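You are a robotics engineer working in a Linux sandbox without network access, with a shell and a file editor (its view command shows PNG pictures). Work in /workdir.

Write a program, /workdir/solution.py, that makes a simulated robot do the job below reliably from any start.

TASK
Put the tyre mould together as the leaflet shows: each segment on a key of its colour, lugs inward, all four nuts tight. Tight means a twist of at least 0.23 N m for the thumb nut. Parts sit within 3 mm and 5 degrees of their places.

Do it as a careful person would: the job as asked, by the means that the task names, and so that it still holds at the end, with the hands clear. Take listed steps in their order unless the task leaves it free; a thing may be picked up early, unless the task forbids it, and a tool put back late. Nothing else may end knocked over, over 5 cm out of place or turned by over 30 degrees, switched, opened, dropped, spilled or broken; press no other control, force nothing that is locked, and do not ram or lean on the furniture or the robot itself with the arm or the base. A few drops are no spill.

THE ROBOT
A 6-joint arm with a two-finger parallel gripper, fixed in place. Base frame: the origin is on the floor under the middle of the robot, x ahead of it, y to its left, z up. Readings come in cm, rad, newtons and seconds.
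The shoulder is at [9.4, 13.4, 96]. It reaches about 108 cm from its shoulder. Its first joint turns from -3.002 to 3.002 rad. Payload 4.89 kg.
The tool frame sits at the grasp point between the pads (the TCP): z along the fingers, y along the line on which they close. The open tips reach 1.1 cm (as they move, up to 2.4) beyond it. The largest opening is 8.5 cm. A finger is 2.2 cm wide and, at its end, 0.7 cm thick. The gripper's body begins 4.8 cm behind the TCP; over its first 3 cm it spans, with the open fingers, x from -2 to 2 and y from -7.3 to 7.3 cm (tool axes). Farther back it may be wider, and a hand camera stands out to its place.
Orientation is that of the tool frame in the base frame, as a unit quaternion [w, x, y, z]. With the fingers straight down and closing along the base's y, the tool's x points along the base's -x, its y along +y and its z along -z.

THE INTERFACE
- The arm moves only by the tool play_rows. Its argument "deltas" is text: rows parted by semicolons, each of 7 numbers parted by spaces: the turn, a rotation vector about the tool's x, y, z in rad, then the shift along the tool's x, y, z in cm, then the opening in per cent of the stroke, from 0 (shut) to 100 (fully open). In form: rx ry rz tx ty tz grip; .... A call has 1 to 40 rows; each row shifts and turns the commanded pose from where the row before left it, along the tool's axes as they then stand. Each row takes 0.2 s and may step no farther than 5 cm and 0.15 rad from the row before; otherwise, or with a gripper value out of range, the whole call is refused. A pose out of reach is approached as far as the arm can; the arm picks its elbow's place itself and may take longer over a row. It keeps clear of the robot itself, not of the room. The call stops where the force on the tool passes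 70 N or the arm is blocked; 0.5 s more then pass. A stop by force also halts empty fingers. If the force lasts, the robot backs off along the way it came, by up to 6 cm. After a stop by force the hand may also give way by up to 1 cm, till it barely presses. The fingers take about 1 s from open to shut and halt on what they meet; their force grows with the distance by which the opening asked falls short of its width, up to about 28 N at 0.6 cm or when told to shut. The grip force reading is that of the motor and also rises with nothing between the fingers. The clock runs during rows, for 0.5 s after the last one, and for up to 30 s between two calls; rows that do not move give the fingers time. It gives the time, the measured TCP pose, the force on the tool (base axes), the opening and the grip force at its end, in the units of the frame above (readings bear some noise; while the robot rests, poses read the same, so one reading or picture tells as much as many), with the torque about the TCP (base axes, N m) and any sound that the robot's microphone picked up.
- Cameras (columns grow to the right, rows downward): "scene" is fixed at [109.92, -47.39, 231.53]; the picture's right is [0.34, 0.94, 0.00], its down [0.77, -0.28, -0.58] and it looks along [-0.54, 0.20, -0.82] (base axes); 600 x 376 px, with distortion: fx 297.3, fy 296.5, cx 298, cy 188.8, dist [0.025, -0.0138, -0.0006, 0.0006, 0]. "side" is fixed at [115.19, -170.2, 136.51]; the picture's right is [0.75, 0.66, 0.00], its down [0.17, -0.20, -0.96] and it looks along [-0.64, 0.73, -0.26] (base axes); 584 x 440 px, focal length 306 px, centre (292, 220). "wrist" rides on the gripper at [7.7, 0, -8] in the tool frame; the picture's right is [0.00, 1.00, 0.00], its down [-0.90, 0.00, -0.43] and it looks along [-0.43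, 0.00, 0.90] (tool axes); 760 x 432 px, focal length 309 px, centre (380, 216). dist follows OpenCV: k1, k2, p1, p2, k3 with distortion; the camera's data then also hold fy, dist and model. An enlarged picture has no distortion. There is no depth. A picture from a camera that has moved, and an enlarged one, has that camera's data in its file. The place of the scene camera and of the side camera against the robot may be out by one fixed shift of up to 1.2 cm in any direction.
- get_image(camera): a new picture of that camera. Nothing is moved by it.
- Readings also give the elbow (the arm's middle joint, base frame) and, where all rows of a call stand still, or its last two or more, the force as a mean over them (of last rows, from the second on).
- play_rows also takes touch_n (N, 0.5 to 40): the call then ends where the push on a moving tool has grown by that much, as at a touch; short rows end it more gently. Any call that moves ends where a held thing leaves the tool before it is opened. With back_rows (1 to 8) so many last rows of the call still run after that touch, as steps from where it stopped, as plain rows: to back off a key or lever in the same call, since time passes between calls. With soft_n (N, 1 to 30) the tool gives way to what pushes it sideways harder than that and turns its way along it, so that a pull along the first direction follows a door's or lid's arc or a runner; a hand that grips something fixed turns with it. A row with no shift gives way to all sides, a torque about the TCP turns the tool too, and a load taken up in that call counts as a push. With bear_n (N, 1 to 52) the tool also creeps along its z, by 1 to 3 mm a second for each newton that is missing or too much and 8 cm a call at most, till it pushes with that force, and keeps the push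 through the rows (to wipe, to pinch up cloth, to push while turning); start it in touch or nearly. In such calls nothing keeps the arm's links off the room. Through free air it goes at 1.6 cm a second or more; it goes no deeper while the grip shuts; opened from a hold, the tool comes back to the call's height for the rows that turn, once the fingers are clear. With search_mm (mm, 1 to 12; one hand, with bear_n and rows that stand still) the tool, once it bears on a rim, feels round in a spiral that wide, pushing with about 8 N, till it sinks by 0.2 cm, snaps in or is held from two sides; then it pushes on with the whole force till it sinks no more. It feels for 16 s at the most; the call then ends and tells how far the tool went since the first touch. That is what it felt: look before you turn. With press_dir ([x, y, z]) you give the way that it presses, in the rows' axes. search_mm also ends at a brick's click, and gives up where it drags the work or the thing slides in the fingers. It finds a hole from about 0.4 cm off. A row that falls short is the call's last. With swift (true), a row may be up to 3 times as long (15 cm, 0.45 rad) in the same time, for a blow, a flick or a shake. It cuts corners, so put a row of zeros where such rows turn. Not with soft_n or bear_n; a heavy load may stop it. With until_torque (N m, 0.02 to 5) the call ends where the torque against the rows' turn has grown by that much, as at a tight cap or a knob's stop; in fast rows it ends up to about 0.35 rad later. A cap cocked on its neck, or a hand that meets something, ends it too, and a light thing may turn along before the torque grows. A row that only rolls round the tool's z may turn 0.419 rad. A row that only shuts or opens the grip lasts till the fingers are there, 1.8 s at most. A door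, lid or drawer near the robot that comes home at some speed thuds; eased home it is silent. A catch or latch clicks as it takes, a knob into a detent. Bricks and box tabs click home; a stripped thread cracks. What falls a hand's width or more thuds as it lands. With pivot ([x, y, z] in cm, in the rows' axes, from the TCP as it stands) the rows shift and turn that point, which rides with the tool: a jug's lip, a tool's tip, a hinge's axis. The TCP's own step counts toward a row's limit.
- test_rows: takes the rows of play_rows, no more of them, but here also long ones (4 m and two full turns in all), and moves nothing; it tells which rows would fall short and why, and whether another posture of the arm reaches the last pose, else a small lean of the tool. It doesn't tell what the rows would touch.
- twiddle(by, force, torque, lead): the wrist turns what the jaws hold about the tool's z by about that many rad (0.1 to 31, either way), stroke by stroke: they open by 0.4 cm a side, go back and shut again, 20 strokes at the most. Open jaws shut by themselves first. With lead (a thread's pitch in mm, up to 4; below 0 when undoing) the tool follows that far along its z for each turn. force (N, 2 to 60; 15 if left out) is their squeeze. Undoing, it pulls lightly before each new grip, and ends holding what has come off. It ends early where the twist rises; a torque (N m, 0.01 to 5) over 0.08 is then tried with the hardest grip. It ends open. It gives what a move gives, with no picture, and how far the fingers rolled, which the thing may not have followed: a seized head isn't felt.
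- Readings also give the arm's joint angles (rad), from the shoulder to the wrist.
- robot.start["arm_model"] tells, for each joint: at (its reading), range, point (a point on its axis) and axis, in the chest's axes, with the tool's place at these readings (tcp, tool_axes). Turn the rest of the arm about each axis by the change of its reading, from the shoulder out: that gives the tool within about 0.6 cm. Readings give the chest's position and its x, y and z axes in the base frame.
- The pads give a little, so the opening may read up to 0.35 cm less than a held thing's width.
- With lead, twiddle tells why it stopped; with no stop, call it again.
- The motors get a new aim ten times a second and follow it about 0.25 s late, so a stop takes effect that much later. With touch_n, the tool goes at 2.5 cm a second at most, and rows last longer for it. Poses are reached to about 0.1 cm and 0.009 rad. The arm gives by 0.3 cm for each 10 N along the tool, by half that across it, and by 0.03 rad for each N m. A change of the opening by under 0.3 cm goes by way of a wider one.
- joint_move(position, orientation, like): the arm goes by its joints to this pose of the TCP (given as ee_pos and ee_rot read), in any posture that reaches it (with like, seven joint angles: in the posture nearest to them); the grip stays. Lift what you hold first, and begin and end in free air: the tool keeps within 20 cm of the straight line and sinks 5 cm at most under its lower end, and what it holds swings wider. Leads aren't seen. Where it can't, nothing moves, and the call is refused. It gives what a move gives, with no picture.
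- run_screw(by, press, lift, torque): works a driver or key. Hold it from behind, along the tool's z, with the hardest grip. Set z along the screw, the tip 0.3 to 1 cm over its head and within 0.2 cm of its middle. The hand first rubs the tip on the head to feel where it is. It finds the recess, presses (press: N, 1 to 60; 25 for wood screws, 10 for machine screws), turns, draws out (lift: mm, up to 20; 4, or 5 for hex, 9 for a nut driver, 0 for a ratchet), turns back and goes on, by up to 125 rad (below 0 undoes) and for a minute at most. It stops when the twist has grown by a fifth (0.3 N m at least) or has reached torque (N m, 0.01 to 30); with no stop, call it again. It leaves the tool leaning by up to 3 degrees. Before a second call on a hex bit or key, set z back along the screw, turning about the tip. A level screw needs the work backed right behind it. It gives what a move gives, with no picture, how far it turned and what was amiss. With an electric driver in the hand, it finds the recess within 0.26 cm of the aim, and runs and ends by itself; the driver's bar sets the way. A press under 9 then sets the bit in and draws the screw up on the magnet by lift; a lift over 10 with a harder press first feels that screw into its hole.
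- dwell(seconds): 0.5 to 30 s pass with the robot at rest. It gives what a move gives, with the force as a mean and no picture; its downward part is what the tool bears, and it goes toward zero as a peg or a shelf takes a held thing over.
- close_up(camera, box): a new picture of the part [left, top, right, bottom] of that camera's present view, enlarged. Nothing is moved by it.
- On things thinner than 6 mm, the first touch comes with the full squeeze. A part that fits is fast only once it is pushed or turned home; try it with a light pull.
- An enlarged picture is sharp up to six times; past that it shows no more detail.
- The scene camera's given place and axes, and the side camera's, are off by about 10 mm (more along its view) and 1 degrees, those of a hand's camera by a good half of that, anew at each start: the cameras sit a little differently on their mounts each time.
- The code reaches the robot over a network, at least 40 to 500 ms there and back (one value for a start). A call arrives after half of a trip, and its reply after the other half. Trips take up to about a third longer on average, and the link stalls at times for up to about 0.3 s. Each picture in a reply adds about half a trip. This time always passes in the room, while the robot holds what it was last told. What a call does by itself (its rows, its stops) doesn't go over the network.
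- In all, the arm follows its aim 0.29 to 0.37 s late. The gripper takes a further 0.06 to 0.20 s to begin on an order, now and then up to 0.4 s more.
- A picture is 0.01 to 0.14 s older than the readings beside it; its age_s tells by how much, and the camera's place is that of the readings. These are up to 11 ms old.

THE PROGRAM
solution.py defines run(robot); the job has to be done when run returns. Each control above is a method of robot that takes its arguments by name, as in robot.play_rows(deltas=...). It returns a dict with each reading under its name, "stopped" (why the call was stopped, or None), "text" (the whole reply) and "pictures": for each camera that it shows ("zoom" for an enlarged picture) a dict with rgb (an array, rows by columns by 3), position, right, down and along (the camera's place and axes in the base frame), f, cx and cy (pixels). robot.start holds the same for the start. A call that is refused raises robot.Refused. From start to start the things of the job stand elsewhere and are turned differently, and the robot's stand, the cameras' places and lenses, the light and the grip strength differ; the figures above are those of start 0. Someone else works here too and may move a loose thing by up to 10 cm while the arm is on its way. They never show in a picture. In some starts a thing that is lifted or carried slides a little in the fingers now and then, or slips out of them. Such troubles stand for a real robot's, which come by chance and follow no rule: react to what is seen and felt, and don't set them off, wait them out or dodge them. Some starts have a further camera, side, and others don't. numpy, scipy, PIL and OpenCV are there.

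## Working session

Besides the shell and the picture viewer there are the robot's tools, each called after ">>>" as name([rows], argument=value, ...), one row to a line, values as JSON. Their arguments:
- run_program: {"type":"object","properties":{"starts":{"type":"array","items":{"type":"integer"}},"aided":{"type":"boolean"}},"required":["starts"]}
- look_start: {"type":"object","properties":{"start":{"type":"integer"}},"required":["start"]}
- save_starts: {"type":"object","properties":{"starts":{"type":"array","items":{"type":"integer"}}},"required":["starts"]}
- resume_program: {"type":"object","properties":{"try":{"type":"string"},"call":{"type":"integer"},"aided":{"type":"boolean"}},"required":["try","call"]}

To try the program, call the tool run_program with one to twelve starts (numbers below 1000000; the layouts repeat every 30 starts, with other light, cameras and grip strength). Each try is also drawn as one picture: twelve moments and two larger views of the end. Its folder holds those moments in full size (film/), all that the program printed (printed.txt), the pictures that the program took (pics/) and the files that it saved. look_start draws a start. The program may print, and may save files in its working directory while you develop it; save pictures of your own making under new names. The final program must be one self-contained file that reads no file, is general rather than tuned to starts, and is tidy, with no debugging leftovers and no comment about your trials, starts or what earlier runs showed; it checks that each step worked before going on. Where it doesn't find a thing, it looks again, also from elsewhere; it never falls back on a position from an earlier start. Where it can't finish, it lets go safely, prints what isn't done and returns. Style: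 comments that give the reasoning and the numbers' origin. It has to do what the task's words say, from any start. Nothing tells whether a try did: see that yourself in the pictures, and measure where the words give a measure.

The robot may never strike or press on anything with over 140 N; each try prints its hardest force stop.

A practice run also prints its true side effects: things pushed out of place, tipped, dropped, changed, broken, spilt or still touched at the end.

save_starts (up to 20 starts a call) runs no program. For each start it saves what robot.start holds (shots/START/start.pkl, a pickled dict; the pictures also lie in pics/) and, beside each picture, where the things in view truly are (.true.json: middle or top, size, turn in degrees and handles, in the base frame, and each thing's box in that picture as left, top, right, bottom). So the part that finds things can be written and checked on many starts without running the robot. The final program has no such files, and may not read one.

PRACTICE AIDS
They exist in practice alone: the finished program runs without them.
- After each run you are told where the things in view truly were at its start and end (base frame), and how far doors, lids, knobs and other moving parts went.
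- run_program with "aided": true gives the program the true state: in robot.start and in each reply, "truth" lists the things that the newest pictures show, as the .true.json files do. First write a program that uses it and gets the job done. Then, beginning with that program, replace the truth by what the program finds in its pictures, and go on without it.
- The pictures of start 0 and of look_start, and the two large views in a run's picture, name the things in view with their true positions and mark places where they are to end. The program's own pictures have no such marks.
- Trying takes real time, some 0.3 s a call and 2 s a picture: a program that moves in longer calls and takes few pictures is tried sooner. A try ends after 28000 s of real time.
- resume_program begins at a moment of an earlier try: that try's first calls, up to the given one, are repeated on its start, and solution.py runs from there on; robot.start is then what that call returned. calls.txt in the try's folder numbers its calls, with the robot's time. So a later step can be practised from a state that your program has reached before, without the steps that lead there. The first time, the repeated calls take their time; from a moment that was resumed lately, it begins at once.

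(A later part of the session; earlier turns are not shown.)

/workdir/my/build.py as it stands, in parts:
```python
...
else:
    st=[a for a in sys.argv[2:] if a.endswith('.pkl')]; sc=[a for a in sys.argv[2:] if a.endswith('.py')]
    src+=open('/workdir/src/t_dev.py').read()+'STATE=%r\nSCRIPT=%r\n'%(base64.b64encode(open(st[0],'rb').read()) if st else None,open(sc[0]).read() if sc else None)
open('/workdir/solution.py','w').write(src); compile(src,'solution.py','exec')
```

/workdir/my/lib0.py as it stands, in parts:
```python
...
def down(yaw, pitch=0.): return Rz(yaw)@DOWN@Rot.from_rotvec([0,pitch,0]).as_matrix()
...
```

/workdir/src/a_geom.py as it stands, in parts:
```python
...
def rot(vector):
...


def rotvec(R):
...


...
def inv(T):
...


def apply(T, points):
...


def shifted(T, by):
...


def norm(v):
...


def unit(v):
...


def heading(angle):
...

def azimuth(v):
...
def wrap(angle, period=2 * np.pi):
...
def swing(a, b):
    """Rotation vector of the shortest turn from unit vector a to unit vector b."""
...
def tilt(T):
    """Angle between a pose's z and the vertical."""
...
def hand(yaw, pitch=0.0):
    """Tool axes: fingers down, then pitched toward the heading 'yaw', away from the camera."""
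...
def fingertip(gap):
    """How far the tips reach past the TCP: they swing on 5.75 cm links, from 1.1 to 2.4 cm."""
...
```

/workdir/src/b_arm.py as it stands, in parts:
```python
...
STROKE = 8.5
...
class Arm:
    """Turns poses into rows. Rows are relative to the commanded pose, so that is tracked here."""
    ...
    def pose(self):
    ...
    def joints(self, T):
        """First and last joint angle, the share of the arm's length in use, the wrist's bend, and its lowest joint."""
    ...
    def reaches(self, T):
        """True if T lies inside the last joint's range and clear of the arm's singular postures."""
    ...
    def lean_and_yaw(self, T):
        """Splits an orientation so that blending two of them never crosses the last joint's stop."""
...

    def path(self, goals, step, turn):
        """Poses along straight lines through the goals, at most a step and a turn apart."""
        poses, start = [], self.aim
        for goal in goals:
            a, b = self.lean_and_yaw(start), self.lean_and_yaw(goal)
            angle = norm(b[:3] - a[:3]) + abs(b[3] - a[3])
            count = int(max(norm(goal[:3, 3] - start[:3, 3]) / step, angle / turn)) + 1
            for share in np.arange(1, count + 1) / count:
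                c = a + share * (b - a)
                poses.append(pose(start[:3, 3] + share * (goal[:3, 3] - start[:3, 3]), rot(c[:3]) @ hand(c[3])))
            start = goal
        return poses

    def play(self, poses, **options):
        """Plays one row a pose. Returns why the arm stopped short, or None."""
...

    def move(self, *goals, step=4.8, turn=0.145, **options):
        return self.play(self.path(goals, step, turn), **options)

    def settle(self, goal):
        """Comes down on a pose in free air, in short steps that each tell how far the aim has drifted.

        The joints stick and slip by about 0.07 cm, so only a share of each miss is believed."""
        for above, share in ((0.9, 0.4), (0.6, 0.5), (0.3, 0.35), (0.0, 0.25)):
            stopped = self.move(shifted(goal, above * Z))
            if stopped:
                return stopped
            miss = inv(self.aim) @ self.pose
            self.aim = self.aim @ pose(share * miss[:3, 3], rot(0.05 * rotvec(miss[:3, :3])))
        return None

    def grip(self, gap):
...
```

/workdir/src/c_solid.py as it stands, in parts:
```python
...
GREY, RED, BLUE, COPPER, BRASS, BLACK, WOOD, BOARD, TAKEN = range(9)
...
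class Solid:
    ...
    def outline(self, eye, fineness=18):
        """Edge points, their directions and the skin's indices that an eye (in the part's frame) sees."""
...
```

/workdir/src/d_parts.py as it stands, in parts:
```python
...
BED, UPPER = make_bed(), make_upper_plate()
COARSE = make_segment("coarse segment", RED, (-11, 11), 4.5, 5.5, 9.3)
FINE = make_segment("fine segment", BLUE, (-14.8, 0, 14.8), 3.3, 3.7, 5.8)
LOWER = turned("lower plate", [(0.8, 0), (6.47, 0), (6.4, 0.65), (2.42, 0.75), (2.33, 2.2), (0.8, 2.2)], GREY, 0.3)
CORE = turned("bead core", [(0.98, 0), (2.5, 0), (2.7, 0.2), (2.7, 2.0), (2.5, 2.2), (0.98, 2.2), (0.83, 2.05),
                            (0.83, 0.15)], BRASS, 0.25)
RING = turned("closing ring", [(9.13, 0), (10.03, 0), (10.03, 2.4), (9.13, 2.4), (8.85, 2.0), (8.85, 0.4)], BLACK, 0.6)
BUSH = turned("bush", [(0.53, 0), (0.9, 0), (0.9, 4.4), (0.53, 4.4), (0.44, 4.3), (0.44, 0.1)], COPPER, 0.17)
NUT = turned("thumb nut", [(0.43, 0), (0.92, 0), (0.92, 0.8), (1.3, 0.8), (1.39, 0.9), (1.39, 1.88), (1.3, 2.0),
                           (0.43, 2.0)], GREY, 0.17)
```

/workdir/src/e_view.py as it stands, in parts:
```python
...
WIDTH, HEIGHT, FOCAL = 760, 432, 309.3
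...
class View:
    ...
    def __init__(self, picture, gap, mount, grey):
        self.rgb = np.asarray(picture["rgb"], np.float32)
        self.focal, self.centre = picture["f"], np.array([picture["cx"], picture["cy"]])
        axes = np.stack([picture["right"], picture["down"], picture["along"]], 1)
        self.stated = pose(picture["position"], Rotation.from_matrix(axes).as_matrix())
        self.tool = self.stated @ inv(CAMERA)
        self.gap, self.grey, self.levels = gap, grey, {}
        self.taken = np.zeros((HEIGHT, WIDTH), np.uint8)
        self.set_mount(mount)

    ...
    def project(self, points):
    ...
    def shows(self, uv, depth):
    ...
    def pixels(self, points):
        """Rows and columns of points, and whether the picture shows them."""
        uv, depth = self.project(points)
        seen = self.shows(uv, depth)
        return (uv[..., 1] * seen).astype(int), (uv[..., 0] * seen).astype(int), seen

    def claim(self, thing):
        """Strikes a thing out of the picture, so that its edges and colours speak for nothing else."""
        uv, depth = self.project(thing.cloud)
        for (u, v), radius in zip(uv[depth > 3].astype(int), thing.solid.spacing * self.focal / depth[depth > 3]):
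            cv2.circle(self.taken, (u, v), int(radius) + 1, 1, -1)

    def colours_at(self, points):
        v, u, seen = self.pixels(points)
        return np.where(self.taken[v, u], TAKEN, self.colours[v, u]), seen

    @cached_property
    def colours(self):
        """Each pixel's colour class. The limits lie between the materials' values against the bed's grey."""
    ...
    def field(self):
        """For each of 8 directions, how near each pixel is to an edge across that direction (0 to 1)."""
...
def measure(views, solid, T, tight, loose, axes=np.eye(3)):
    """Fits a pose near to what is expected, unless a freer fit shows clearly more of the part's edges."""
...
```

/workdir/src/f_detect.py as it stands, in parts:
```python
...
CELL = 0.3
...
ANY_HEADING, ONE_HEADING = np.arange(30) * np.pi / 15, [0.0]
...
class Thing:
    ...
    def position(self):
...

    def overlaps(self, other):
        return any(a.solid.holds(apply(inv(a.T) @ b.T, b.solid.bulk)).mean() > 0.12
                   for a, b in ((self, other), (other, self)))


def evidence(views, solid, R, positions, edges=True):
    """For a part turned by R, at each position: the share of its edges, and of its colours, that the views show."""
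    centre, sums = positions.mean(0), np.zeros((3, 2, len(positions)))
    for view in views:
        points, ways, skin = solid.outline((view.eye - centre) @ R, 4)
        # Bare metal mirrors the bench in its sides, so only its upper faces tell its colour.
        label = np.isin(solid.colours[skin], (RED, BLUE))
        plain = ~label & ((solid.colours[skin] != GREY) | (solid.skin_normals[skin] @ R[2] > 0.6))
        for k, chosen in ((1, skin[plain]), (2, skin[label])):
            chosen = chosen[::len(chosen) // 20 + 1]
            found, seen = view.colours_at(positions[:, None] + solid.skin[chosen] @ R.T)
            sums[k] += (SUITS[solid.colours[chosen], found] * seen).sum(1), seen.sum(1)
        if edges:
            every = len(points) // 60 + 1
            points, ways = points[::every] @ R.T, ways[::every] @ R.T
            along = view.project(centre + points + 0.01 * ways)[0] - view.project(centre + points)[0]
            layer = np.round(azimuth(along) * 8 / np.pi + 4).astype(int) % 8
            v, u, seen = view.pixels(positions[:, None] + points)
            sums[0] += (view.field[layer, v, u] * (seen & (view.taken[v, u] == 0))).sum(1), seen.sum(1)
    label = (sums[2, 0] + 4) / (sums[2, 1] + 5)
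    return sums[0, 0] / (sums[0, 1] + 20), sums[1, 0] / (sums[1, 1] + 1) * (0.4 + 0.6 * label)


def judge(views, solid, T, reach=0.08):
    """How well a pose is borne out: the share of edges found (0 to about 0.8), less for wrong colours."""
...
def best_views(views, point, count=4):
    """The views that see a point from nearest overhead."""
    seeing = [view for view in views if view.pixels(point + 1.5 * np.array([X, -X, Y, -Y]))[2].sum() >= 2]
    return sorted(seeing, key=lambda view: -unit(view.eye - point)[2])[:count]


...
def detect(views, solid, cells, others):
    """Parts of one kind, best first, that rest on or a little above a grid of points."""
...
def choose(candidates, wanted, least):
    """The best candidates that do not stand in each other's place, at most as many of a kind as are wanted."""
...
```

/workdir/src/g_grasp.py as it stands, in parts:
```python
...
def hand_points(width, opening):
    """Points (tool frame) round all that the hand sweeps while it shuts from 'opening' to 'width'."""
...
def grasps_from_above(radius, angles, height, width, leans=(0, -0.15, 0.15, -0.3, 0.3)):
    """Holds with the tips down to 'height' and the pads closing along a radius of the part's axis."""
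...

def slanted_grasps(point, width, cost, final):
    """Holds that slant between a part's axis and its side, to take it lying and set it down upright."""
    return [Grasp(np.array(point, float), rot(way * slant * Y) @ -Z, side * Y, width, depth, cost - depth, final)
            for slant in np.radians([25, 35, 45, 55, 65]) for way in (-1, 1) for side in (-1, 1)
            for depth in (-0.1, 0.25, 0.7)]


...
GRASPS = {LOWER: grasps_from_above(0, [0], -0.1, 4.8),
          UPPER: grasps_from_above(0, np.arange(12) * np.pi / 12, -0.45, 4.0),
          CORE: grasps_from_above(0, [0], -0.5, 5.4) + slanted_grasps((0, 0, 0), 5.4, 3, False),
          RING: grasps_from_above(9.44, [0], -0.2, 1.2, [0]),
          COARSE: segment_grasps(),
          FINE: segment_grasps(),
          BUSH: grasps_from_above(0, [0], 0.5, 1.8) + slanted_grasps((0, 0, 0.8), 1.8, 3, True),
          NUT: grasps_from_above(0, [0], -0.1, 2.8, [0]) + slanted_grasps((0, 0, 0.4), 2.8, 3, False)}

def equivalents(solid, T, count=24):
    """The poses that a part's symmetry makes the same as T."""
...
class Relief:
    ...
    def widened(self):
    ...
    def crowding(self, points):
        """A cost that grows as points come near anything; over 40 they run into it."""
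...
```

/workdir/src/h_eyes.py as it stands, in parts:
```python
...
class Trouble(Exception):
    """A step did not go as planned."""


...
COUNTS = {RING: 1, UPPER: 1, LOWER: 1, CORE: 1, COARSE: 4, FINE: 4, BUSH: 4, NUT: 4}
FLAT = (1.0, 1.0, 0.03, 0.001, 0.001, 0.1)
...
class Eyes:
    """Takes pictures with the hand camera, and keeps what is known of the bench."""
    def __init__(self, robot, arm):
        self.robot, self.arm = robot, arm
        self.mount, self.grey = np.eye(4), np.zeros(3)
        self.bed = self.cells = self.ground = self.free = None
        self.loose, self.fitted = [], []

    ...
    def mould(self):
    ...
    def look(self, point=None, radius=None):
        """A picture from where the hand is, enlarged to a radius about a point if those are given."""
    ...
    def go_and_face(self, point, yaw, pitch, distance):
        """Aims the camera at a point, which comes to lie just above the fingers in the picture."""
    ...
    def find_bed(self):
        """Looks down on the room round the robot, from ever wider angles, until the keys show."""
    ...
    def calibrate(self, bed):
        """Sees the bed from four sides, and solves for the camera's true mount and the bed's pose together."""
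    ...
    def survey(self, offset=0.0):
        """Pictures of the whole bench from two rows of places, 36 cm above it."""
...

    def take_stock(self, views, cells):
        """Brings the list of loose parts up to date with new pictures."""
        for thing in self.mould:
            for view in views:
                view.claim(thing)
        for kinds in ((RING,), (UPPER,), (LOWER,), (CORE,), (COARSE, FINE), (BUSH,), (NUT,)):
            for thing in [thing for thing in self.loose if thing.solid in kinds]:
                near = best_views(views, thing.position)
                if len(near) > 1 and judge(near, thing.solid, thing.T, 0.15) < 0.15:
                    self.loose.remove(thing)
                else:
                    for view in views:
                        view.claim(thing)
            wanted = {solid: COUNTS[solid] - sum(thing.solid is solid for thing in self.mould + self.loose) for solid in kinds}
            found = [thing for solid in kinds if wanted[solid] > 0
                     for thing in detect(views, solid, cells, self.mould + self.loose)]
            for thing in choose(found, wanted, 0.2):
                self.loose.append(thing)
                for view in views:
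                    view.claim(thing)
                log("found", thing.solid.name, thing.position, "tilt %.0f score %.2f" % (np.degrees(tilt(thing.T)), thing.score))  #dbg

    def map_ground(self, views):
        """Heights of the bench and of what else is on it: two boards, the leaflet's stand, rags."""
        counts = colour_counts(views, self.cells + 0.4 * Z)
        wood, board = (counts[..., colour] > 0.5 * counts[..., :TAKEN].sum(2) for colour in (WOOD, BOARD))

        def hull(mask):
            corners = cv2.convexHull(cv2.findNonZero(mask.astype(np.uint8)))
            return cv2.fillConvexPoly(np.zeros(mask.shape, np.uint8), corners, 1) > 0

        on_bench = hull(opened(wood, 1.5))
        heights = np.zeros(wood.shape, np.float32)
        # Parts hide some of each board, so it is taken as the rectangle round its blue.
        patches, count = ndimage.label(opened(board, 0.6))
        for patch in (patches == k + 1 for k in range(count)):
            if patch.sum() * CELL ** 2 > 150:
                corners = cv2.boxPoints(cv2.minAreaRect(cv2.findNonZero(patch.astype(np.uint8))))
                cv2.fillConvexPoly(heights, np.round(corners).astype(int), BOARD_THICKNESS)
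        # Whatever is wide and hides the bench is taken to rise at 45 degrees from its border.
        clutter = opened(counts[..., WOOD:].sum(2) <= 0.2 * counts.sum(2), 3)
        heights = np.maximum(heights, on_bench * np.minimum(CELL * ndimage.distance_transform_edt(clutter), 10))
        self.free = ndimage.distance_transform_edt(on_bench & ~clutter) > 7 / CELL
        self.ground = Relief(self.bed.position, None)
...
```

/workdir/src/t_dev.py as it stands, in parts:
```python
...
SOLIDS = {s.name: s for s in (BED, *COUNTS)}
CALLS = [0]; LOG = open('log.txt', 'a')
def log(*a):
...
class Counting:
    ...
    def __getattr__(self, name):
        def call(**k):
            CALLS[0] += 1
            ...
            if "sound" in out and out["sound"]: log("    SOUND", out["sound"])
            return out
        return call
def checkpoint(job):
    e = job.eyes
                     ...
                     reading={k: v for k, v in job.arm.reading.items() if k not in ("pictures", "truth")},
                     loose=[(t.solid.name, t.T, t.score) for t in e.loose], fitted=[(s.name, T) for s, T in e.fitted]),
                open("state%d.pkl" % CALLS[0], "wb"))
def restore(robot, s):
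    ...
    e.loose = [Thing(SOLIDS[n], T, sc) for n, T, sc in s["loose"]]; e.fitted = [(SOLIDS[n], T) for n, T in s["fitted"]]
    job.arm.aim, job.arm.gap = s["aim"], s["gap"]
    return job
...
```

View /workdir/my/a.png

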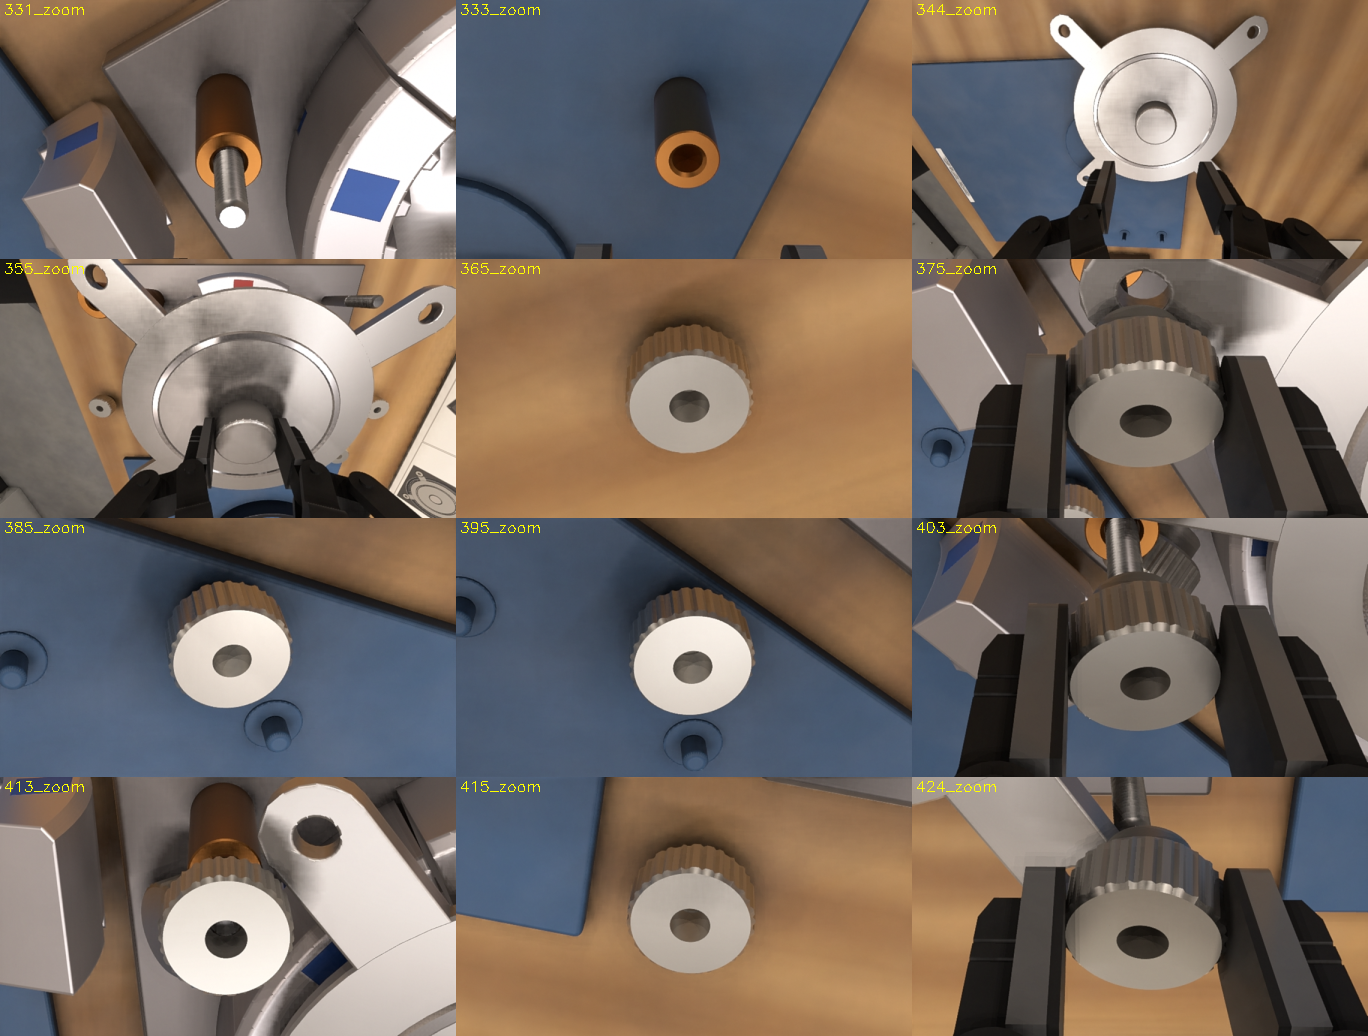

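```bash
cd /workdir; cp -r src my/src_v1; python3 - <<'EOF'
import re
def sub(f,a,b,n=1):
    s=open(f).read(); assert s.count(a)>=1,(f,a); open(f,'w').write(s.replace(a,b) if n==0 else s.replace(a,b,n))
# ---- arm
sub('src/b_arm.py','''    def path(self, goals, step, turn):
        """Poses along straight lines through the goals, at most a step and a turn apart."""
        poses, start = [], self.aim
        for goal in goals:
            a, b = self.lean_and_yaw(start), self.lean_and_yaw(goal)
            angle = norm(b[:3] - a[:3]) + abs(b[3] - a[3])
            count = int(max(norm(goal[:3, 3] - start[:3, 3]) / step, angle / turn)) + 1
            for share in np.arange(1, count + 1) / count:
''','''    def path(self, goals, step=4.8, turn=0.145, eased=False):
        """Poses along straight lines through the goals, at most a step and a turn apart.

        Eased, each line begins and ends at rest, so that nothing is jerked out of the fingers."""
        poses, start = [], self.aim
        for goal in goals:
            a, b = self.lean_and_yaw(start), self.lean_and_yaw(goal)
            angle = norm(b[:3] - a[:3]) + abs(b[3] - a[3])
            rows = max(norm(goal[:3, 3] - start[:3, 3]) / step, angle / turn)
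            count = int(max(np.pi / 2 * rows, 4 * np.sqrt(rows)) if eased else rows) + 1
            shares = np.arange(1, count + 1) / count
            for share in (1 - np.cos(np.pi * shares)) / 2 if eased else shares:
''')
sub('src/b_arm.py','''    def move(self, *goals, step=4.8, turn=0.145, **options):
        return self.play(self.path(goals, step, turn), **options)

    def settle(self, goal):''','''    def move(self, *goals, step=4.8, turn=0.145, eased=False, **options):
        return self.play(self.path(goals, step, turn, eased), **options)

    def settle(self, goal, up=Z):''')
sub('src/b_arm.py','stopped = self.move(shifted(goal, above * Z))','stopped = self.move(shifted(goal, above * up), step=1.0, touch_n=10)')
# ---- view
sub('src/e_view.py','''        self.taken = np.zeros((HEIGHT, WIDTH), np.uint8)
''','''        # Depth of the things already known. It takes the points behind it; with no margin, all in its outline.
        self.known, self.margin = np.full((HEIGHT, WIDTH), 1e3, np.float32), -0.8
''')
sub('src/e_view.py','''        """Rows and columns of points, and whether the picture shows them."""
        uv, depth = self.project(points)
        seen = self.shows(uv, depth)
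        return (uv[..., 1] * seen).astype(int), (uv[..., 0] * seen).astype(int), seen

    def claim(self, thing):
        """Strikes a thing out of the picture, so that its edges and colours speak for nothing else."""
        uv, depth = self.project(thing.cloud)
        for (u, v), radius in zip(uv[depth > 3].astype(int), thing.solid.spacing * self.focal / depth[depth > 3]):
            cv2.circle(self.taken, (u, v), int(radius) + 1, 1, -1)

    def colours_at(self, points):
        v, u, seen = self.pixels(points)
        return np.where(self.taken[v, u], TAKEN, self.colours[v, u]), seen
''','''        """Rows and columns of points, whether the picture shows them, and whether a known thing has taken them."""
        uv, depth = self.project(points)
        seen = self.shows(uv, depth)
        v, u = (uv[..., 1] * seen).astype(int), (uv[..., 0] * seen).astype(int)
        return v, u, seen, self.known[v, u] < depth + self.margin

    def claim(self, things):
        """Marks things in the picture, so that their edges and colours speak for nothing else."""
        for thing in things:
            uv, depth = self.project(thing.cloud)
            layer = np.full_like(self.known, 1e3)
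            for k in np.argsort(-depth):
                if depth[k] > 3 and np.abs(uv[k] - (WIDTH / 2, HEIGHT / 2)).max() < WIDTH:
                    cv2.circle(layer, uv[k].astype(int), int(thing.solid.spacing * self.focal / depth[k]) + 1, depth[k], -1)
            self.known = np.minimum(self.known, layer)
        return self

    def colours_at(self, points):
        v, u, seen, taken = self.pixels(points)
        return np.where(taken, TAKEN, self.colours[v, u]), seen
''')
sub('src/e_view.py','''        v, u, seen = self.pixels(points)
        seen &= (self.taken[v, u] == 0) & (norm''','''        _, _, seen, taken = self.pixels(points)
        seen &= ~taken & (norm''')
sub('src/f_detect.py','''            v, u, seen = view.pixels(positions[:, None] + points)
            sums[0] += (view.field[layer, v, u] * (seen & (view.taken[v, u] == 0))).sum(1), seen.sum(1)''','''            v, u, seen, taken = view.pixels(positions[:, None] + points)
            sums[0] += (view.field[layer, v, u] * (seen & ~taken)).sum(1), seen.sum(1)''')
sub('src/g_grasp.py','RING: grasps_from_above(9.44, [0], -0.2, 1.2, [0]),','RING: grasps_from_above(9.44, [0], -0.9, 1.2, [0]),')
sub('src/g_grasp.py','''def slanted_grasps(point, width, cost, final):''','''def slanted_grasps(point, width, cost, final, slants=(25, 35, 45, 55, 65)):''')
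sub('src/g_grasp.py','np.radians([25, 35, 45, 55, 65])','np.radians(slants)')
sub('src/g_grasp.py','NUT: grasps_from_above(0, [0], -0.1, 2.8, [0]) + slanted_grasps((0, 0, 0.4), 2.8, 3, False)}','''NUT: grasps_from_above(0, [0], -0.2, 2.8, [0]) + slanted_grasps((0, 0, 0.4), 2.8, 3, True)
          + slanted_grasps((0, 0, 0.4), 2.8, 3, False, (125, 135, 145))}''')
sub('src/h_eyes.py','''    """A step did not go as planned."""
''','''    """A step did not go as planned; 'where' is the spot that needs another look."""

    def __init__(self, text, where=None):
        super().__init__(text)
        self.where = where
''')
s=open('src/h_eyes.py').read()
a=s.index('    def take_stock'); b=s.index('    def map_ground')
s=s[:a]+'''    def look_round(self, point, radius):
        """Enlarged pictures of a spot from three sides."""
        views = []
        for yaw, pitch in ((-1.1, 0.0), (0.0, -0.4), (1.1, 0.1)):
            self.go_and_face(point, azimuth(point - self.arm.base) + yaw, pitch, 29)
            views.append(self.look(point, radius))
        return views

    def missing(self, solid):
        return COUNTS[solid] - sum(thing.solid is solid for thing in self.mould + self.loose)

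    def take_stock(self, views, cells, least):
        """Brings the list of loose parts up to date with new pictures."""
        for view in views:
            view.margin = 500
            view.claim(self.mould)
        for kinds in ((RING,), (UPPER,), (LOWER,), (CORE,), (COARSE, FINE), (BUSH,), (NUT,)):
            for thing in [thing for thing in self.loose if thing.solid in kinds]:
                near = best_views(views, thing.position)
                if len(near) > 1 and judge(near, thing.solid, thing.T, 0.15) < 0.15:
                    log("  gone", thing.solid.name, thing.position)  #dbg
                    self.loose.remove(thing)
                else:
                    for view in views:
                        view.claim([thing])
            wanted = {solid: self.missing(solid) for solid in kinds}
            found = [thing for solid in kinds if wanted[solid] > 0
                     for thing in detect(views, solid, cells, self.mould + self.loose)]
            for thing in found:
                thing.score -= 0.12 * sum(thing.resembles(ghost) for ghost in self.ghosts)
            for thing in choose(found, wanted, least):
                self.loose.append(thing)
                for view in views:
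                    view.claim([thing])
                log("  found", thing.solid.name, thing.position, "tilt %.0f score %.2f" % (np.degrees(tilt(thing.T)), thing.score))  #dbg

    def search(self, point):
        """Looks again: round a point, and then over the whole bench if a part is still missing."""
        if point is not None:
            point = np.append(point[:2], self.bench + 2)
            near = norm(self.cells - point) < 17
            rows, columns = (np.flatnonzero(near.any(axis)) for axis in (1, 0))
            if near.any():
                cells = self.cells[rows[0]:rows[-1] + 1, columns[0]:columns[-1] + 1]
                self.take_stock(self.look_round(point, 15), cells, 0.3)
        if any(map(self.missing, COUNTS)):
            self.surveys += 1
            self.take_stock(self.survey((0, 5, -5)[self.surveys % 3]), self.cells, 0.2)

    def free_spots(self, thing, count=3):
        """Spots of bare bench near a thing, with room for it and for the open hand."""
        relief = self.relief(without=thing)
        flat = relief.heights[relief.cells(self.cells)] < self.bench + 0.1
        room = CELL * ndimage.distance_transform_edt(flat) > max(thing.solid.radius + 2, 6)
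        spots = self.cells[room & self.free]
        spots = spots[(norm(spots - thing.position) > 5) & (norm((spots - self.arm.base)[:, :2]) < 82)]
        chosen = []
        while len(spots) and len(chosen) < count:
            chosen.append(spots[norm(spots - thing.position).argmin()])
            spots = spots[norm(spots - chosen[-1]) > 10]
        return chosen

'''+s[b:]
s=s.replace("self.loose, self.fitted = [], []","self.loose, self.fitted, self.ghosts, self.surveys = [], [], [], 0")
open('src/h_eyes.py','w').write(s)
sub('src/f_detect.py','''    def overlaps(self''','''    def resembles(self, other):
        axes = (self.T[:3, :3] * other.T[:3, :3]).sum(0)[2 if self.solid.round else 0:]
        return self.solid is other.solid and norm(self.position - other.position) < 1.5 and axes.min() > 0.85

    def overlaps(self''')
EOF
cat > src/i_job.py <<'EOF'


# ----------------------------------------------------------------------------------------
# Handling parts
# ----------------------------------------------------------------------------------------
STUD_TOP = 7.0
BLOCKED = 40  # a plan that costs more than this runs into something
RELEASE = 0.7  # how much wider the fingers open to let go
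Plan = namedtuple("Plan", "cost thing grasp part opening goal")
NO_PLAN = Plan(np.inf, *[None] * 5)


def cheapest(plans):
    return min(plans, key=lambda plan: plan.cost, default=NO_PLAN)


def way_out(tool):
    """The direction nearest to upward in which the pads slide along what is between them."""
    return unit(Z - tool[2, 1] * tool[:3, 1])


class Hand:
    """Picks parts up, carries them and puts them down."""

    def __init__(self, robot):
        self.robot, self.arm = robot, Arm(robot)
        self.eyes = Eyes(robot, self.arm)
        self.held = None  # the part in the hand, with its pose in the tool's frame
        self.failed_grasps = []

    def hand_cost(self, relief, tool, width, opening):
        if tool[2, 2] > -0.3 or not (self.arm.reaches(tool) and self.arm.reaches(shifted(tool, 12 * Z))):
            return np.inf
        _, last, _, _, lowest = self.arm.joints(tool)
        # The wrist's housings have a radius of 6 cm and must pass over the parts.
        if lowest < self.eyes.bench + 13:
            return np.inf
        return relief.crowding(apply(tool, hand_points(width, opening))) + 0.15 * abs(last)

    def pick_options(self, relief, thing, grasp):
        for part in equivalents(thing.solid, thing.T):
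            tool = part @ grasp.tool
            failures = sum(norm(tool[:3, 3] - T[:3, 3]) < 1.5 and abs(tool[:3, 1] @ T[:3, 1]) > 0.9
                           and tool[:3, 2] @ T[:3, 2] > 0.98 for T in self.failed_grasps)
            for spare, extra in ((1.5, 0), (0.7, 2.5)):
                opening = min(grasp.width + spare, STROKE)
                cost = grasp.cost + extra + min(7 * failures, 21) + self.hand_cost(relief, tool, grasp.width, opening)
                yield Plan(cost, thing, grasp, part, opening, None)

    def plan(self, thing, goals, final):
        """The grasp that leaves the hand most room, both where the part lies and at one of the goals."""
        relief, best = self.eyes.relief(without=thing), NO_PLAN
        for grasp in GRASPS[thing.solid]:
            if final and not grasp.final or grasp.cost > best.cost:
                continue
            pick = cheapest(self.pick_options(relief, thing, grasp))
            if pick.cost >= min(best.cost, 2 * BLOCKED):
                continue
            turned_to = self.arm.lean_and_yaw(pick.part @ grasp.tool)[3]
            for goal in goals:
                tool = goal @ grasp.tool
                cost = pick.cost + self.hand_cost(relief, tool, grasp.width, grasp.width + RELEASE)
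                if cost < best.cost:
                    cost += 0.15 * abs(self.arm.lean_and_yaw(tool)[3] - turned_to) + 0.03 * norm(goal[:3, 3] - thing.position)
                    best = cheapest([best, pick._replace(cost=cost, goal=goal)])
        return best

    def check(self, stopped):
        if stopped:
            raise Trouble(stopped, self.arm.pose[:3, 3])

    def travel(self, goal):
        """Up, across and down, with the hand and what it holds 1 cm over the studs and all else on the way."""
        points = hand_points(0, np.ceil(max(self.arm.gap, self.arm.reading["finger_gap"])))
        if self.held:
            points = np.vstack([points, self.held.cloud])
        relief, level = self.eyes.relief(), -np.inf
        for T in [self.arm.aim] + self.arm.path([goal], 1.5):
            there = apply(T, points)
            floor = np.maximum(relief.widened[-1][relief.cells(there)], self.eyes.bed.position[2] + STUD_TOP)
            level = max(level, T[2, 3] + (floor - there[:, 2]).max() + 1.0)
        ends = [shifted(T, max(0, level - T[2, 3]) * Z) for T in (self.arm.aim, goal)]
        # The ring hangs from one side, with little grip to spare for jolts.
        pace = 0.6 if self.held and self.held.solid is RING else 1.0
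        self.check(self.arm.move(*ends, goal, step=4.8 * pace, turn=0.145 * pace, eased=bool(self.held)))

    def feel_to(self, goal, force):
        """Moves to a pose unless something pushes back. Returns by how much the hand fell short."""
        way = unit(goal[:3, 3] - self.arm.aim[:3, 3])
        stopped = self.arm.move(goal, step=0.5, touch_n=force)
        short = goal[:3, 3] - self.arm.pose[:3, 3]
        log("    feel: short %.2f" % (short @ way), short, "F", self.arm.reading["wrist_force"], "touch" if stopped else "")  #dbg
        if stopped and "as was asked" not in stopped:
            self.check(stopped)
        return short @ way if stopped else 0.0

    def rise(self, by, way=Z):
        self.check(self.arm.move(shifted(self.arm.aim, by * way), eased=bool(self.held)))

    def inspect(self, thing):
        """Measures a loose part from close by, and strikes it off if it isn't there."""
        view = self.eyes.look(thing.position, 1.25 * thing.solid.radius + 1)
        T, score = measure([view], thing.solid, thing.T, (0.5, 0.5, 0.05, 0.005, 0.005, 0.2), (0.7, 0.7, 0.3, 0.15, 0.15, 0.3))
        judged = judge([view], thing.solid, T, 0.05)
        log("    inspect: moved", T[:3, 3] - thing.position, "tilt %.1f score %.2f judged %.2f" % (np.degrees(tilt(T)), score, judged))  #dbg
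        if score < 0.28 or judged < 0.22:
            self.eyes.loose.remove(thing)
            self.eyes.ghosts.append(thing)
            raise Trouble("the %s is not where it was" % thing.solid.name, thing.position)
        thing.T = T

    def pick_up(self, plan):
        thing, grasp = plan.thing, plan.grasp
        log("  pick: cost %.1f opening %.1f" % (plan.cost, plan.opening), thing.position, "lean %.0f" % np.degrees(np.arccos(-(plan.part @ grasp.tool)[2, 2])), "t", self.arm.reading["t"])  #dbg
        self.arm.gap = plan.opening
        spin, up = inv(thing.T) @ plan.part, way_out(plan.part @ grasp.tool)
        # From 7 cm back along the fingers the part is in the middle of the picture.
        tool = plan.part @ grasp.tool
        self.travel(shifted(tool, 4 * Z - 3 * tool[:3, 2]))
        self.inspect(thing)
        tool = thing.T @ spin @ grasp.tool
        self.failed_grasps.append(tool)
        self.check(self.arm.settle(shifted(tool, 2.5 * up), up))
        if self.feel_to(tool, 6) > 0.35:
            raise Trouble("the fingers met something", thing.position)
        in_hand = inv(self.arm.pose) @ thing.T @ spin
        gap = self.arm.grip(0)
        log("    grip: gap %.2f for %.2f" % (gap, grasp.width), "F", self.arm.reading["wrist_force"], "in hand", in_hand[:3, 3])  #dbg
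        if not -0.5 < gap - grasp.width < 0.3:
            self.arm.grip(plan.opening)
            raise Trouble("the fingers did not close on the %s" % thing.solid.name, thing.position)
        self.eyes.loose.remove(thing)
        # Shutting the fingers has drawn the part to the middle between them, and square to the pads.
        ideal = inv(grasp.tool)
        self.held = Thing(thing.solid, shifted(ideal, (in_hand[:3, 3] - ideal[:3, 3]) * [1, 0, 1]))
        self.check(self.arm.move(shifted(self.arm.aim, 2 * Z), step=0.7))
        self.failed_grasps.pop()

    def check_hold(self):
        """Measures how the part sits in the fingers; it may have slid."""
        solid, tool = self.held.solid, self.arm.pose
        expected = tool @ self.held.T
        view = self.eyes.look(expected[:3, 3], 1.1 * solid.radius + 0.6)
        turn = 0.005 if solid in (LOWER, CORE, BUSH, NUT) else 0.05
        T, score = measure([view], solid, expected, (0.15, 0.1, 0.05, turn, turn, turn), (0.5, 0.2, 0.5, 0.1, 0.2, 0.1), tool[:3, :3])
        change = inv(tool) @ T @ inv(self.held.T)  #dbg
        log("    hold: moved", (inv(tool) @ T)[:3, 3] - self.held.position, "turned", np.degrees(rotvec(change[:3, :3])), "score %.2f" % score, "gap", self.arm.reading["finger_gap"])  #dbg
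        if score < 0.22:
            raise Trouble("the %s has slid in the fingers" % solid.name, tool[:3, 3])
        self.held.T = inv(tool) @ T

    def let_go(self):
        self.held = None
        self.arm.grip(self.arm.reading["finger_gap"] + RELEASE)

    def resting_poses(self, thing, rotations):
        return [pose(spot - (thing.solid.cloud @ R[2]).min() * Z, R)
                for spot in self.eyes.free_spots(thing) for R in rotations]

    def put_down(self, goal):
        """Sets the held part on the bench by touch."""
        solid, tool = self.held.solid, goal @ inv(self.held.T)
        self.travel(shifted(tool, 2.5 * Z))
        self.feel_to(shifted(tool, -0.8 * Z), 4)
        thing = Thing(solid, shifted(goal, (self.arm.pose @ self.held.T - goal)[:3, 3] * [1, 1, 0]))
        self.let_go()
        self.eyes.loose.append(thing)
        self.rise(5, way_out(tool))

    def set_aside(self, thing):
        """Moves a part to a free spot: upright, or else on its side, from where the next hold can right it."""
        for up in (Z, X, -X):
            rotations = [rot(angle * Z) @ rot(swing(up, Z)) for angle in ANY_HEADING[::2]]
            plan = self.plan(thing, self.resting_poses(thing, rotations), False)
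            log("  aside:", thing.solid.name, up, "cost %.1f" % plan.cost)  #dbg
            if plan.cost < BLOCKED:
                self.pick_up(plan)
                self.travel(shifted(plan.goal @ plan.grasp.tool, 5 * Z))
                self.check_hold()
                self.put_down(plan.goal)
                return True
        return False

    def empty(self):
        """Puts down whatever is in the fingers, and takes the hand up out of the way."""
        if self.held and self.arm.reading["finger_gap"] > 0.5:
            thing = Thing(self.held.solid, self.arm.pose @ self.held.T)
            relief = self.eyes.relief()
            width = round(self.arm.reading["finger_gap"], 1)
            goals = self.resting_poses(thing, [rot(angle * Z) @ thing.T[:3, :3] for angle in ANY_HEADING[::3]])
            if goals:
                goal = min(goals, key=lambda T: self.hand_cost(relief, T @ inv(self.held.T), width, width + RELEASE))
                self.put_down(goal)
                return goal[:3, 3]
        if self.held:
            self.let_go()
        self.rise(max(self.eyes.bed.position[2] + STUD_TOP + 6 - self.arm.aim[2, 3], 0))
        return None


# ----------------------------------------------------------------------------------------
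# The job
# ----------------------------------------------------------------------------------------
def seat(angle, radius, height):
    """A part's place in the bed's frame, whose origin is the middle of its top face."""
    return pose(radius * heading(np.array(angle)) + height * Z, rot(angle * Z))


QUARTERS = np.arange(4) * np.pi / 2
# The leaflet's steps: the part, its places, the height at which its underside meets what guides it, and how far
# over its place the hand lets go: of the ring because a finger is inside it, of a nut where the thread begins.
Step = namedtuple("Step", "solid places entry let_go")
STEPS = (Step(LOWER, [seat(0, 0, 1.1)], 4.0, 0),
         Step(COARSE, [seat(a, 7.55, 2.2) for a in QUARTERS], 0.7, 0),
         Step(FINE, [seat(a + np.pi / 4, 7.55, 2.2) for a in QUARTERS], 4.4, 0),
         Step(CORE, [seat(0, 0, 3.3)], 4.0, 0),
         Step(RING, [seat(0, 0, 1.2)], 4.4, 4.25),
         Step(BUSH, [seat(a + np.pi / 4, 11.4, 2.2) for a in QUARTERS], STUD_TOP, 0),
         Step(UPPER, [seat(0, 0, 5.7)], STUD_TOP, 0),
         Step(NUT, [seat(a + np.pi / 4, 11.4, 6.0) for a in QUARTERS], STUD_TOP, 0.8))
PITCH = 1.25  # mm, of the studs' M8 thread


class Job(Hand):
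    def open_places(self, step):
        return [place for place in step.places if not any(
            solid is step.solid and norm(place[:3, 3] - taken[:3, 3]) < 1 for solid, taken in self.eyes.fitted)]

    def check_bed(self):
        view = self.eyes.look().claim(self.eyes.mould[1:] + [Thing(self.held.solid, self.arm.pose @ self.held.T)])
        T, score = measure([view], BED, self.eyes.bed.T, (0.02, 0.02, 0.01, 1e-4, 1e-4, 0.001), FLAT)
        log("    bed: moved", T[:3, 3] - self.eyes.bed.position, "turned %.2f score %.2f" % (np.degrees(wrap(azimuth(T[:3, 0]) - azimuth(self.eyes.bed.T[:3, 0]))), score))  #dbg

    def insert(self, step, place):
        """Takes the held part down onto its pin, key or stud. 'place' is where to let go, in the bed's frame."""
        solid = step.solid
        underside = place[2, 3] - solid.middle[2]

        def tool(lift, outward=0.0):
            return self.eyes.bed.T @ place @ pose((outward, 0, lift)) @ inv(self.held.T)

        # A segment comes down 0.35 cm too far out, where its wedge leaves 0.15 cm to each neighbour.
        outward = 0.35 if solid in (COARSE, FINE) else 0.0
        self.travel(tool(STUD_TOP + 1.3 - underside, outward))
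        self.check_bed()
        for attempt in range(6):
            self.check_hold()
            aside = 0.17 * heading(np.array(attempt * np.pi / 2)) * (attempt > 1)
            self.check(self.arm.settle(shifted(tool(step.entry + 0.4 - underside, outward), aside)))
            short = self.feel_to(shifted(tool(-0.2, outward), aside), 8 + 2 * attempt)
            if short < 0.45:
                break
            self.check(self.arm.move(tool(step.entry + 1.3 - underside, outward), step=1.0))
        else:
            raise Trouble("the %s did not go home" % solid.name, self.eyes.bed.position)
        if outward:
            self.rise(0.15)
            self.feel_to(shifted(self.arm.aim, tool(0, -0.1)[:3, 3] - tool(0, outward)[:3, 3]), 6)

    def look_at_place(self, solid, place, lifts=(0,)):
        """How a part sits against its place, and how much of it shows there."""
        goal = self.eyes.bed.T @ place
        view = self.eyes.look(goal[:3, 3], 1.2 * solid.radius + 1).claim(self.eyes.mould)
        tight = (0.15, 0.05, 0.03, 0.01, 0.01, 0.01) if solid in (COARSE, FINE) else (0.04, 0.04, 0.2, 0.01, 0.01, 0.01)
        T, score = max((measure([view], solid, shifted(goal, lift * Z), tight, (0.4, 0.4, 0.5, 0.1, 0.1, 0.1), goal[:3, :3])
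                        for lift in lifts), key=lambda pair: pair[1])
        error = inv(goal) @ T
        log("    placed: off", error[:3, 3], "turned", np.degrees(rotvec(error[:3, :3])), "score %.2f" % score)  #dbg
        return error, score

    def press_ring_home(self, place):
        """The ring slides down by itself, unless it cocks; then the shut fingers press on its high side."""
        for _ in range(10):
            centre = apply(self.eyes.bed.T, place[:3, 3])
            self.eyes.go_and_face(centre, azimuth(centre - self.arm.base), 0.1, 29)
            error, score = self.look_at_place(RING, place, np.arange(0, 4.5, 0.7))
            tops = apply(place @ error, 9.6 * heading(QUARTERS - azimuth(place[:3, 0])) + 1.2 * Z)[:, 2]
            if tops.max() < 2.6:
                return
            # A finger's side passes 0.2 cm outside the segments; the ring's highest side goes 1 cm under its lowest.
            angle = azimuth(self.eyes.bed.T[:3, 0]) + QUARTERS[tops.argmax()]
            point = self.eyes.bed.position + 10.1 * heading(angle) + fingertip(0) * Z
            tool = min((pose(point, hand(angle + turn)) for turn in (0, np.pi)), key=lambda T: abs(self.arm.joints(T)[1]))
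            self.arm.gap = 0
            self.travel(shifted(tool, (tops.max() + 4) * Z))
            self.check(self.arm.settle(shifted(tool, (tops.max() + 2.2) * Z)))
            self.feel_to(shifted(tool, max(tops.min() - 1.0, 2.1) * Z), 18)
            self.rise(8)
        raise Trouble("the closing ring is stuck")

    def tighten(self, place):
        bed, grasp = self.eyes.bed.T, GRASPS[NUT][0]
        tools = [T @ grasp.tool for T in equivalents(NUT, bed @ place)]
        relief = self.eyes.relief()
        tool = min(tools, key=lambda T: abs(self.arm.joints(T)[1]))
        self.arm.gap = 4.0
        self.travel(shifted(tool, 4 * Z))
        self.check(self.arm.settle(shifted(tool, 2 * Z)))
        self.feel_to(tool, 6)
        for _ in range(6):
            reply = self.arm.reading = self.robot.twiddle(by=31, force=15, torque=0.3, lead=PITCH)
            self.arm.aim = self.arm.pose
            log("    twiddle:", {k: v for k, v in reply.items() if k not in ("text", "pictures", "truth", "joint angles", "elbow", "chest position", "chest axes")}, "z", self.arm.pose[2, 3] - tool[2, 3])  #dbg
            if reply["stopped"]:
                break
        self.arm.grip(4.0)
        self.rise(7)

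    def install(self, step, plan):
        solid = step.solid
        place = inv(self.eyes.bed.T) @ plan.goal
        self.pick_up(plan)
        self.insert(step, place)
        self.let_go()
        self.rise(7, way_out(self.arm.aim))
        if solid is NUT:
            self.look_at_place(solid, place)
            self.tighten(place)
        place = shifted(place, -step.let_go * Z)
        if solid is RING:
            self.press_ring_home(place)
        else:
            self.look_at_place(solid, place)
        self.eyes.fitted.append((solid, place))

    def advance(self, step):
        """Fits one part, or else does what brings that nearer."""
        solid, bed = step.solid, self.eyes.bed.T
        things = [thing for thing in self.eyes.loose if thing.solid is solid]
        if not things:
            raise Trouble("no %s was found" % solid.name)
        raised = [bed @ shifted(place, step.let_go * Z) for place in self.open_places(step)]
        goals = [T for place in raised for T in equivalents(solid, place) if T[2, 2] > 0]
        if solid is UPPER:
            goals = [raised[0] @ pose(R=rot(a * Z)) for a in QUARTERS]
        plan = cheapest(self.plan(thing, goals, True) for thing in things)
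        if plan.cost < BLOCKED:
            self.install(step, plan)
        elif not any(self.set_aside(thing) for thing in things):
            raise Trouble("the hand finds no way to the %s" % solid.name, things[0].position)

    def begin(self):
        self.eyes.calibrate(self.eyes.find_bed())
        views = self.eyes.survey()
        self.eyes.take_stock(views, self.eyes.cells, 0.2)
        self.eyes.map_ground(views)

    def run(self):
        if self.eyes.bed is None:  #dbg
            self.begin()
        troubles = 0
        for step in STEPS:
            while self.open_places(step) and troubles < 8:
                checkpoint(self)  #dbg
                log(step.solid.name)  #dbg
                try:
                    self.advance(step)
                except Trouble as trouble:
                    log("  TROUBLE", trouble, self.arm.pose[:3, 3])  #dbg
                    troubles += 1
                    spot = self.empty()
                    self.eyes.search(trouble.where if spot is None else spot)
EOF
python3 - <<'EOF'
s=open('/workdir/src/t_dev.py').read()
s=s.replace("fitted=[(s.name, T) for s, T in e.fitted]),","fitted=[(s.name, T) for s, T in e.fitted],\n                     ghosts=[(t.solid.name, t.T) for t in e.ghosts], failed=job.failed_grasps),")
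s=s.replace('''    job.arm.aim, job.arm.gap = s["aim"], s["gap"]''','''    job.arm.aim, job.arm.gap = s["aim"], s["gap"]; job.failed_grasps = s.get("failed", []); e.ghosts = [Thing(SOLIDS[n], T) for n, T in s.get("ghosts", [])]''')
s=s.replace('''            return out
''','''            if name in ("close_up", "get_image"): PICS[0] += 1
            return out
''').replace("CALLS = [0];","CALLS = [0]; PICS = [0];")
open('/workdir/src/t_dev.py','w').write(s)
EOF
sed -i 's/view.pixels(point + 1.5 \* np.array(\[X, -X, Y, -Y\]))\[2\]/view.pixels(point + 1.5 * np.array([X, -X, Y, -Y]))[2]/' src/f_detect.py
cat my/t9.py | head -30; python3 my/build.py dev; head -c 600 runs/010_start0/calls.txt
```

```text
exec(open('/workdir/my/dev.py').read())
import cProfile,pstats
CAL=pickle.load(open('my/cal.pkl','rb'))
class Fake:
    start={'ee_pos':[50,2,111],'ee_rot':[0,0,1,0],'chest position':[0,0,96],'arm_model':pickle.load(open('shots/0/start.pkl','rb'))['arm_model']}
def offline(s):
    M,B=CAL[s]; d=pickle.load(open(f'runs/009_start{s}/data.pkl','rb'))
    v=View(d['cal'][1],8.5,M,0); vv,uu,_=v.pixels(apply(B,4*heading(np.arange(40.)))); grey=np.median(chroma(v.rgb[vv,uu]),0)
    V=[View(p,8.5,M,grey) for p in d['survey']]
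    job=Job(Fake); e=job.eyes; e.bed=Thing(BED,B); e.frame=pose(B[:3,3]-1.8*Z,rot(np.pi/4*Z))
    across, along = np.mgrid[-36:39:CELL, -69:72:CELL]
    e.cells = apply(e.frame, np.dstack([across, along, 0 * along]))
    return job,V
if __name__=='__main__':
    job,V=offline(0); e=job.eyes
    pr=cProfile.Profile(); pr.enable(); e.take_stock(V,e.cells); e.map_ground(V); pr.disable(); pstats.Stats(pr).sort_stats('cumtime').print_stats(14)
    h=e.relief().heights-e.bench; cv2.imwrite('my/a.png',cv2.applyColorMap(np.clip(np.sqrt(h.clip(0))*80,0,255).astype(np.uint8),cv2.COLORMAP_JET))
    for solid,places,entry in STEPS:
        for _ in places:
            t0=time.time(); bed=e.bed.T
            raised = [shifted(place, LET_GO.get(solid, 0) * Z) for place in job.open_places(solid,places)]
            goals = [T for place in raised for T in (equivalents(solid, bed @ place)[::2 if solid in (BUSH, CORE) else 1])]
            plan, thing = min(((job.plan(thing, goals, True), thing) for thing in e.loose if thing.solid is solid), key=lambda pair: pair[0].cost)
            print(solid.name,'%.1f own %.1f open %.1f  %.1fs'%(plan.cost,plan.grasp.cost,plan.opening,time.time()-t0))
            e.loose.remove(thing); e.fitted.append((solid,shifted(inv(bed)@plan.goal,-LET_GO.get(solid,0)*Z)))
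1 1.9 s play_rows
2 1.9 s get_image
3 3.9 s play_rows
4 3.9 s close_up
5 6.0 s play_rows
6 6.1 s close_up
7 7.8 s play_rows
8 7.9 s close_up
9 9.6 s play_rows
10 9.7 s close_up
11 12.1 s play_rows
12 12.1 s get_image
13 13.8 s play_rows
14 13.8 s get_image
15 15.3 s play_rows
16 15.3 s get_image
17 16.8 s play_rows
18 16.9 s get_image
19 18.5 s play_rows
20 18.6 s get_image
21 19.9 s play_rows
22 19.9 s get_image
23 21.2 s play_rows
24 21.3 s get_image
25 22.8 s play_rows
26 22.8 s get_image
27 55.7 s play_rows
28 55.8 s close_up
29 56.7 s play_rows
30 57.6 s play_rows
31 58.4 s play_rows
32 5
```

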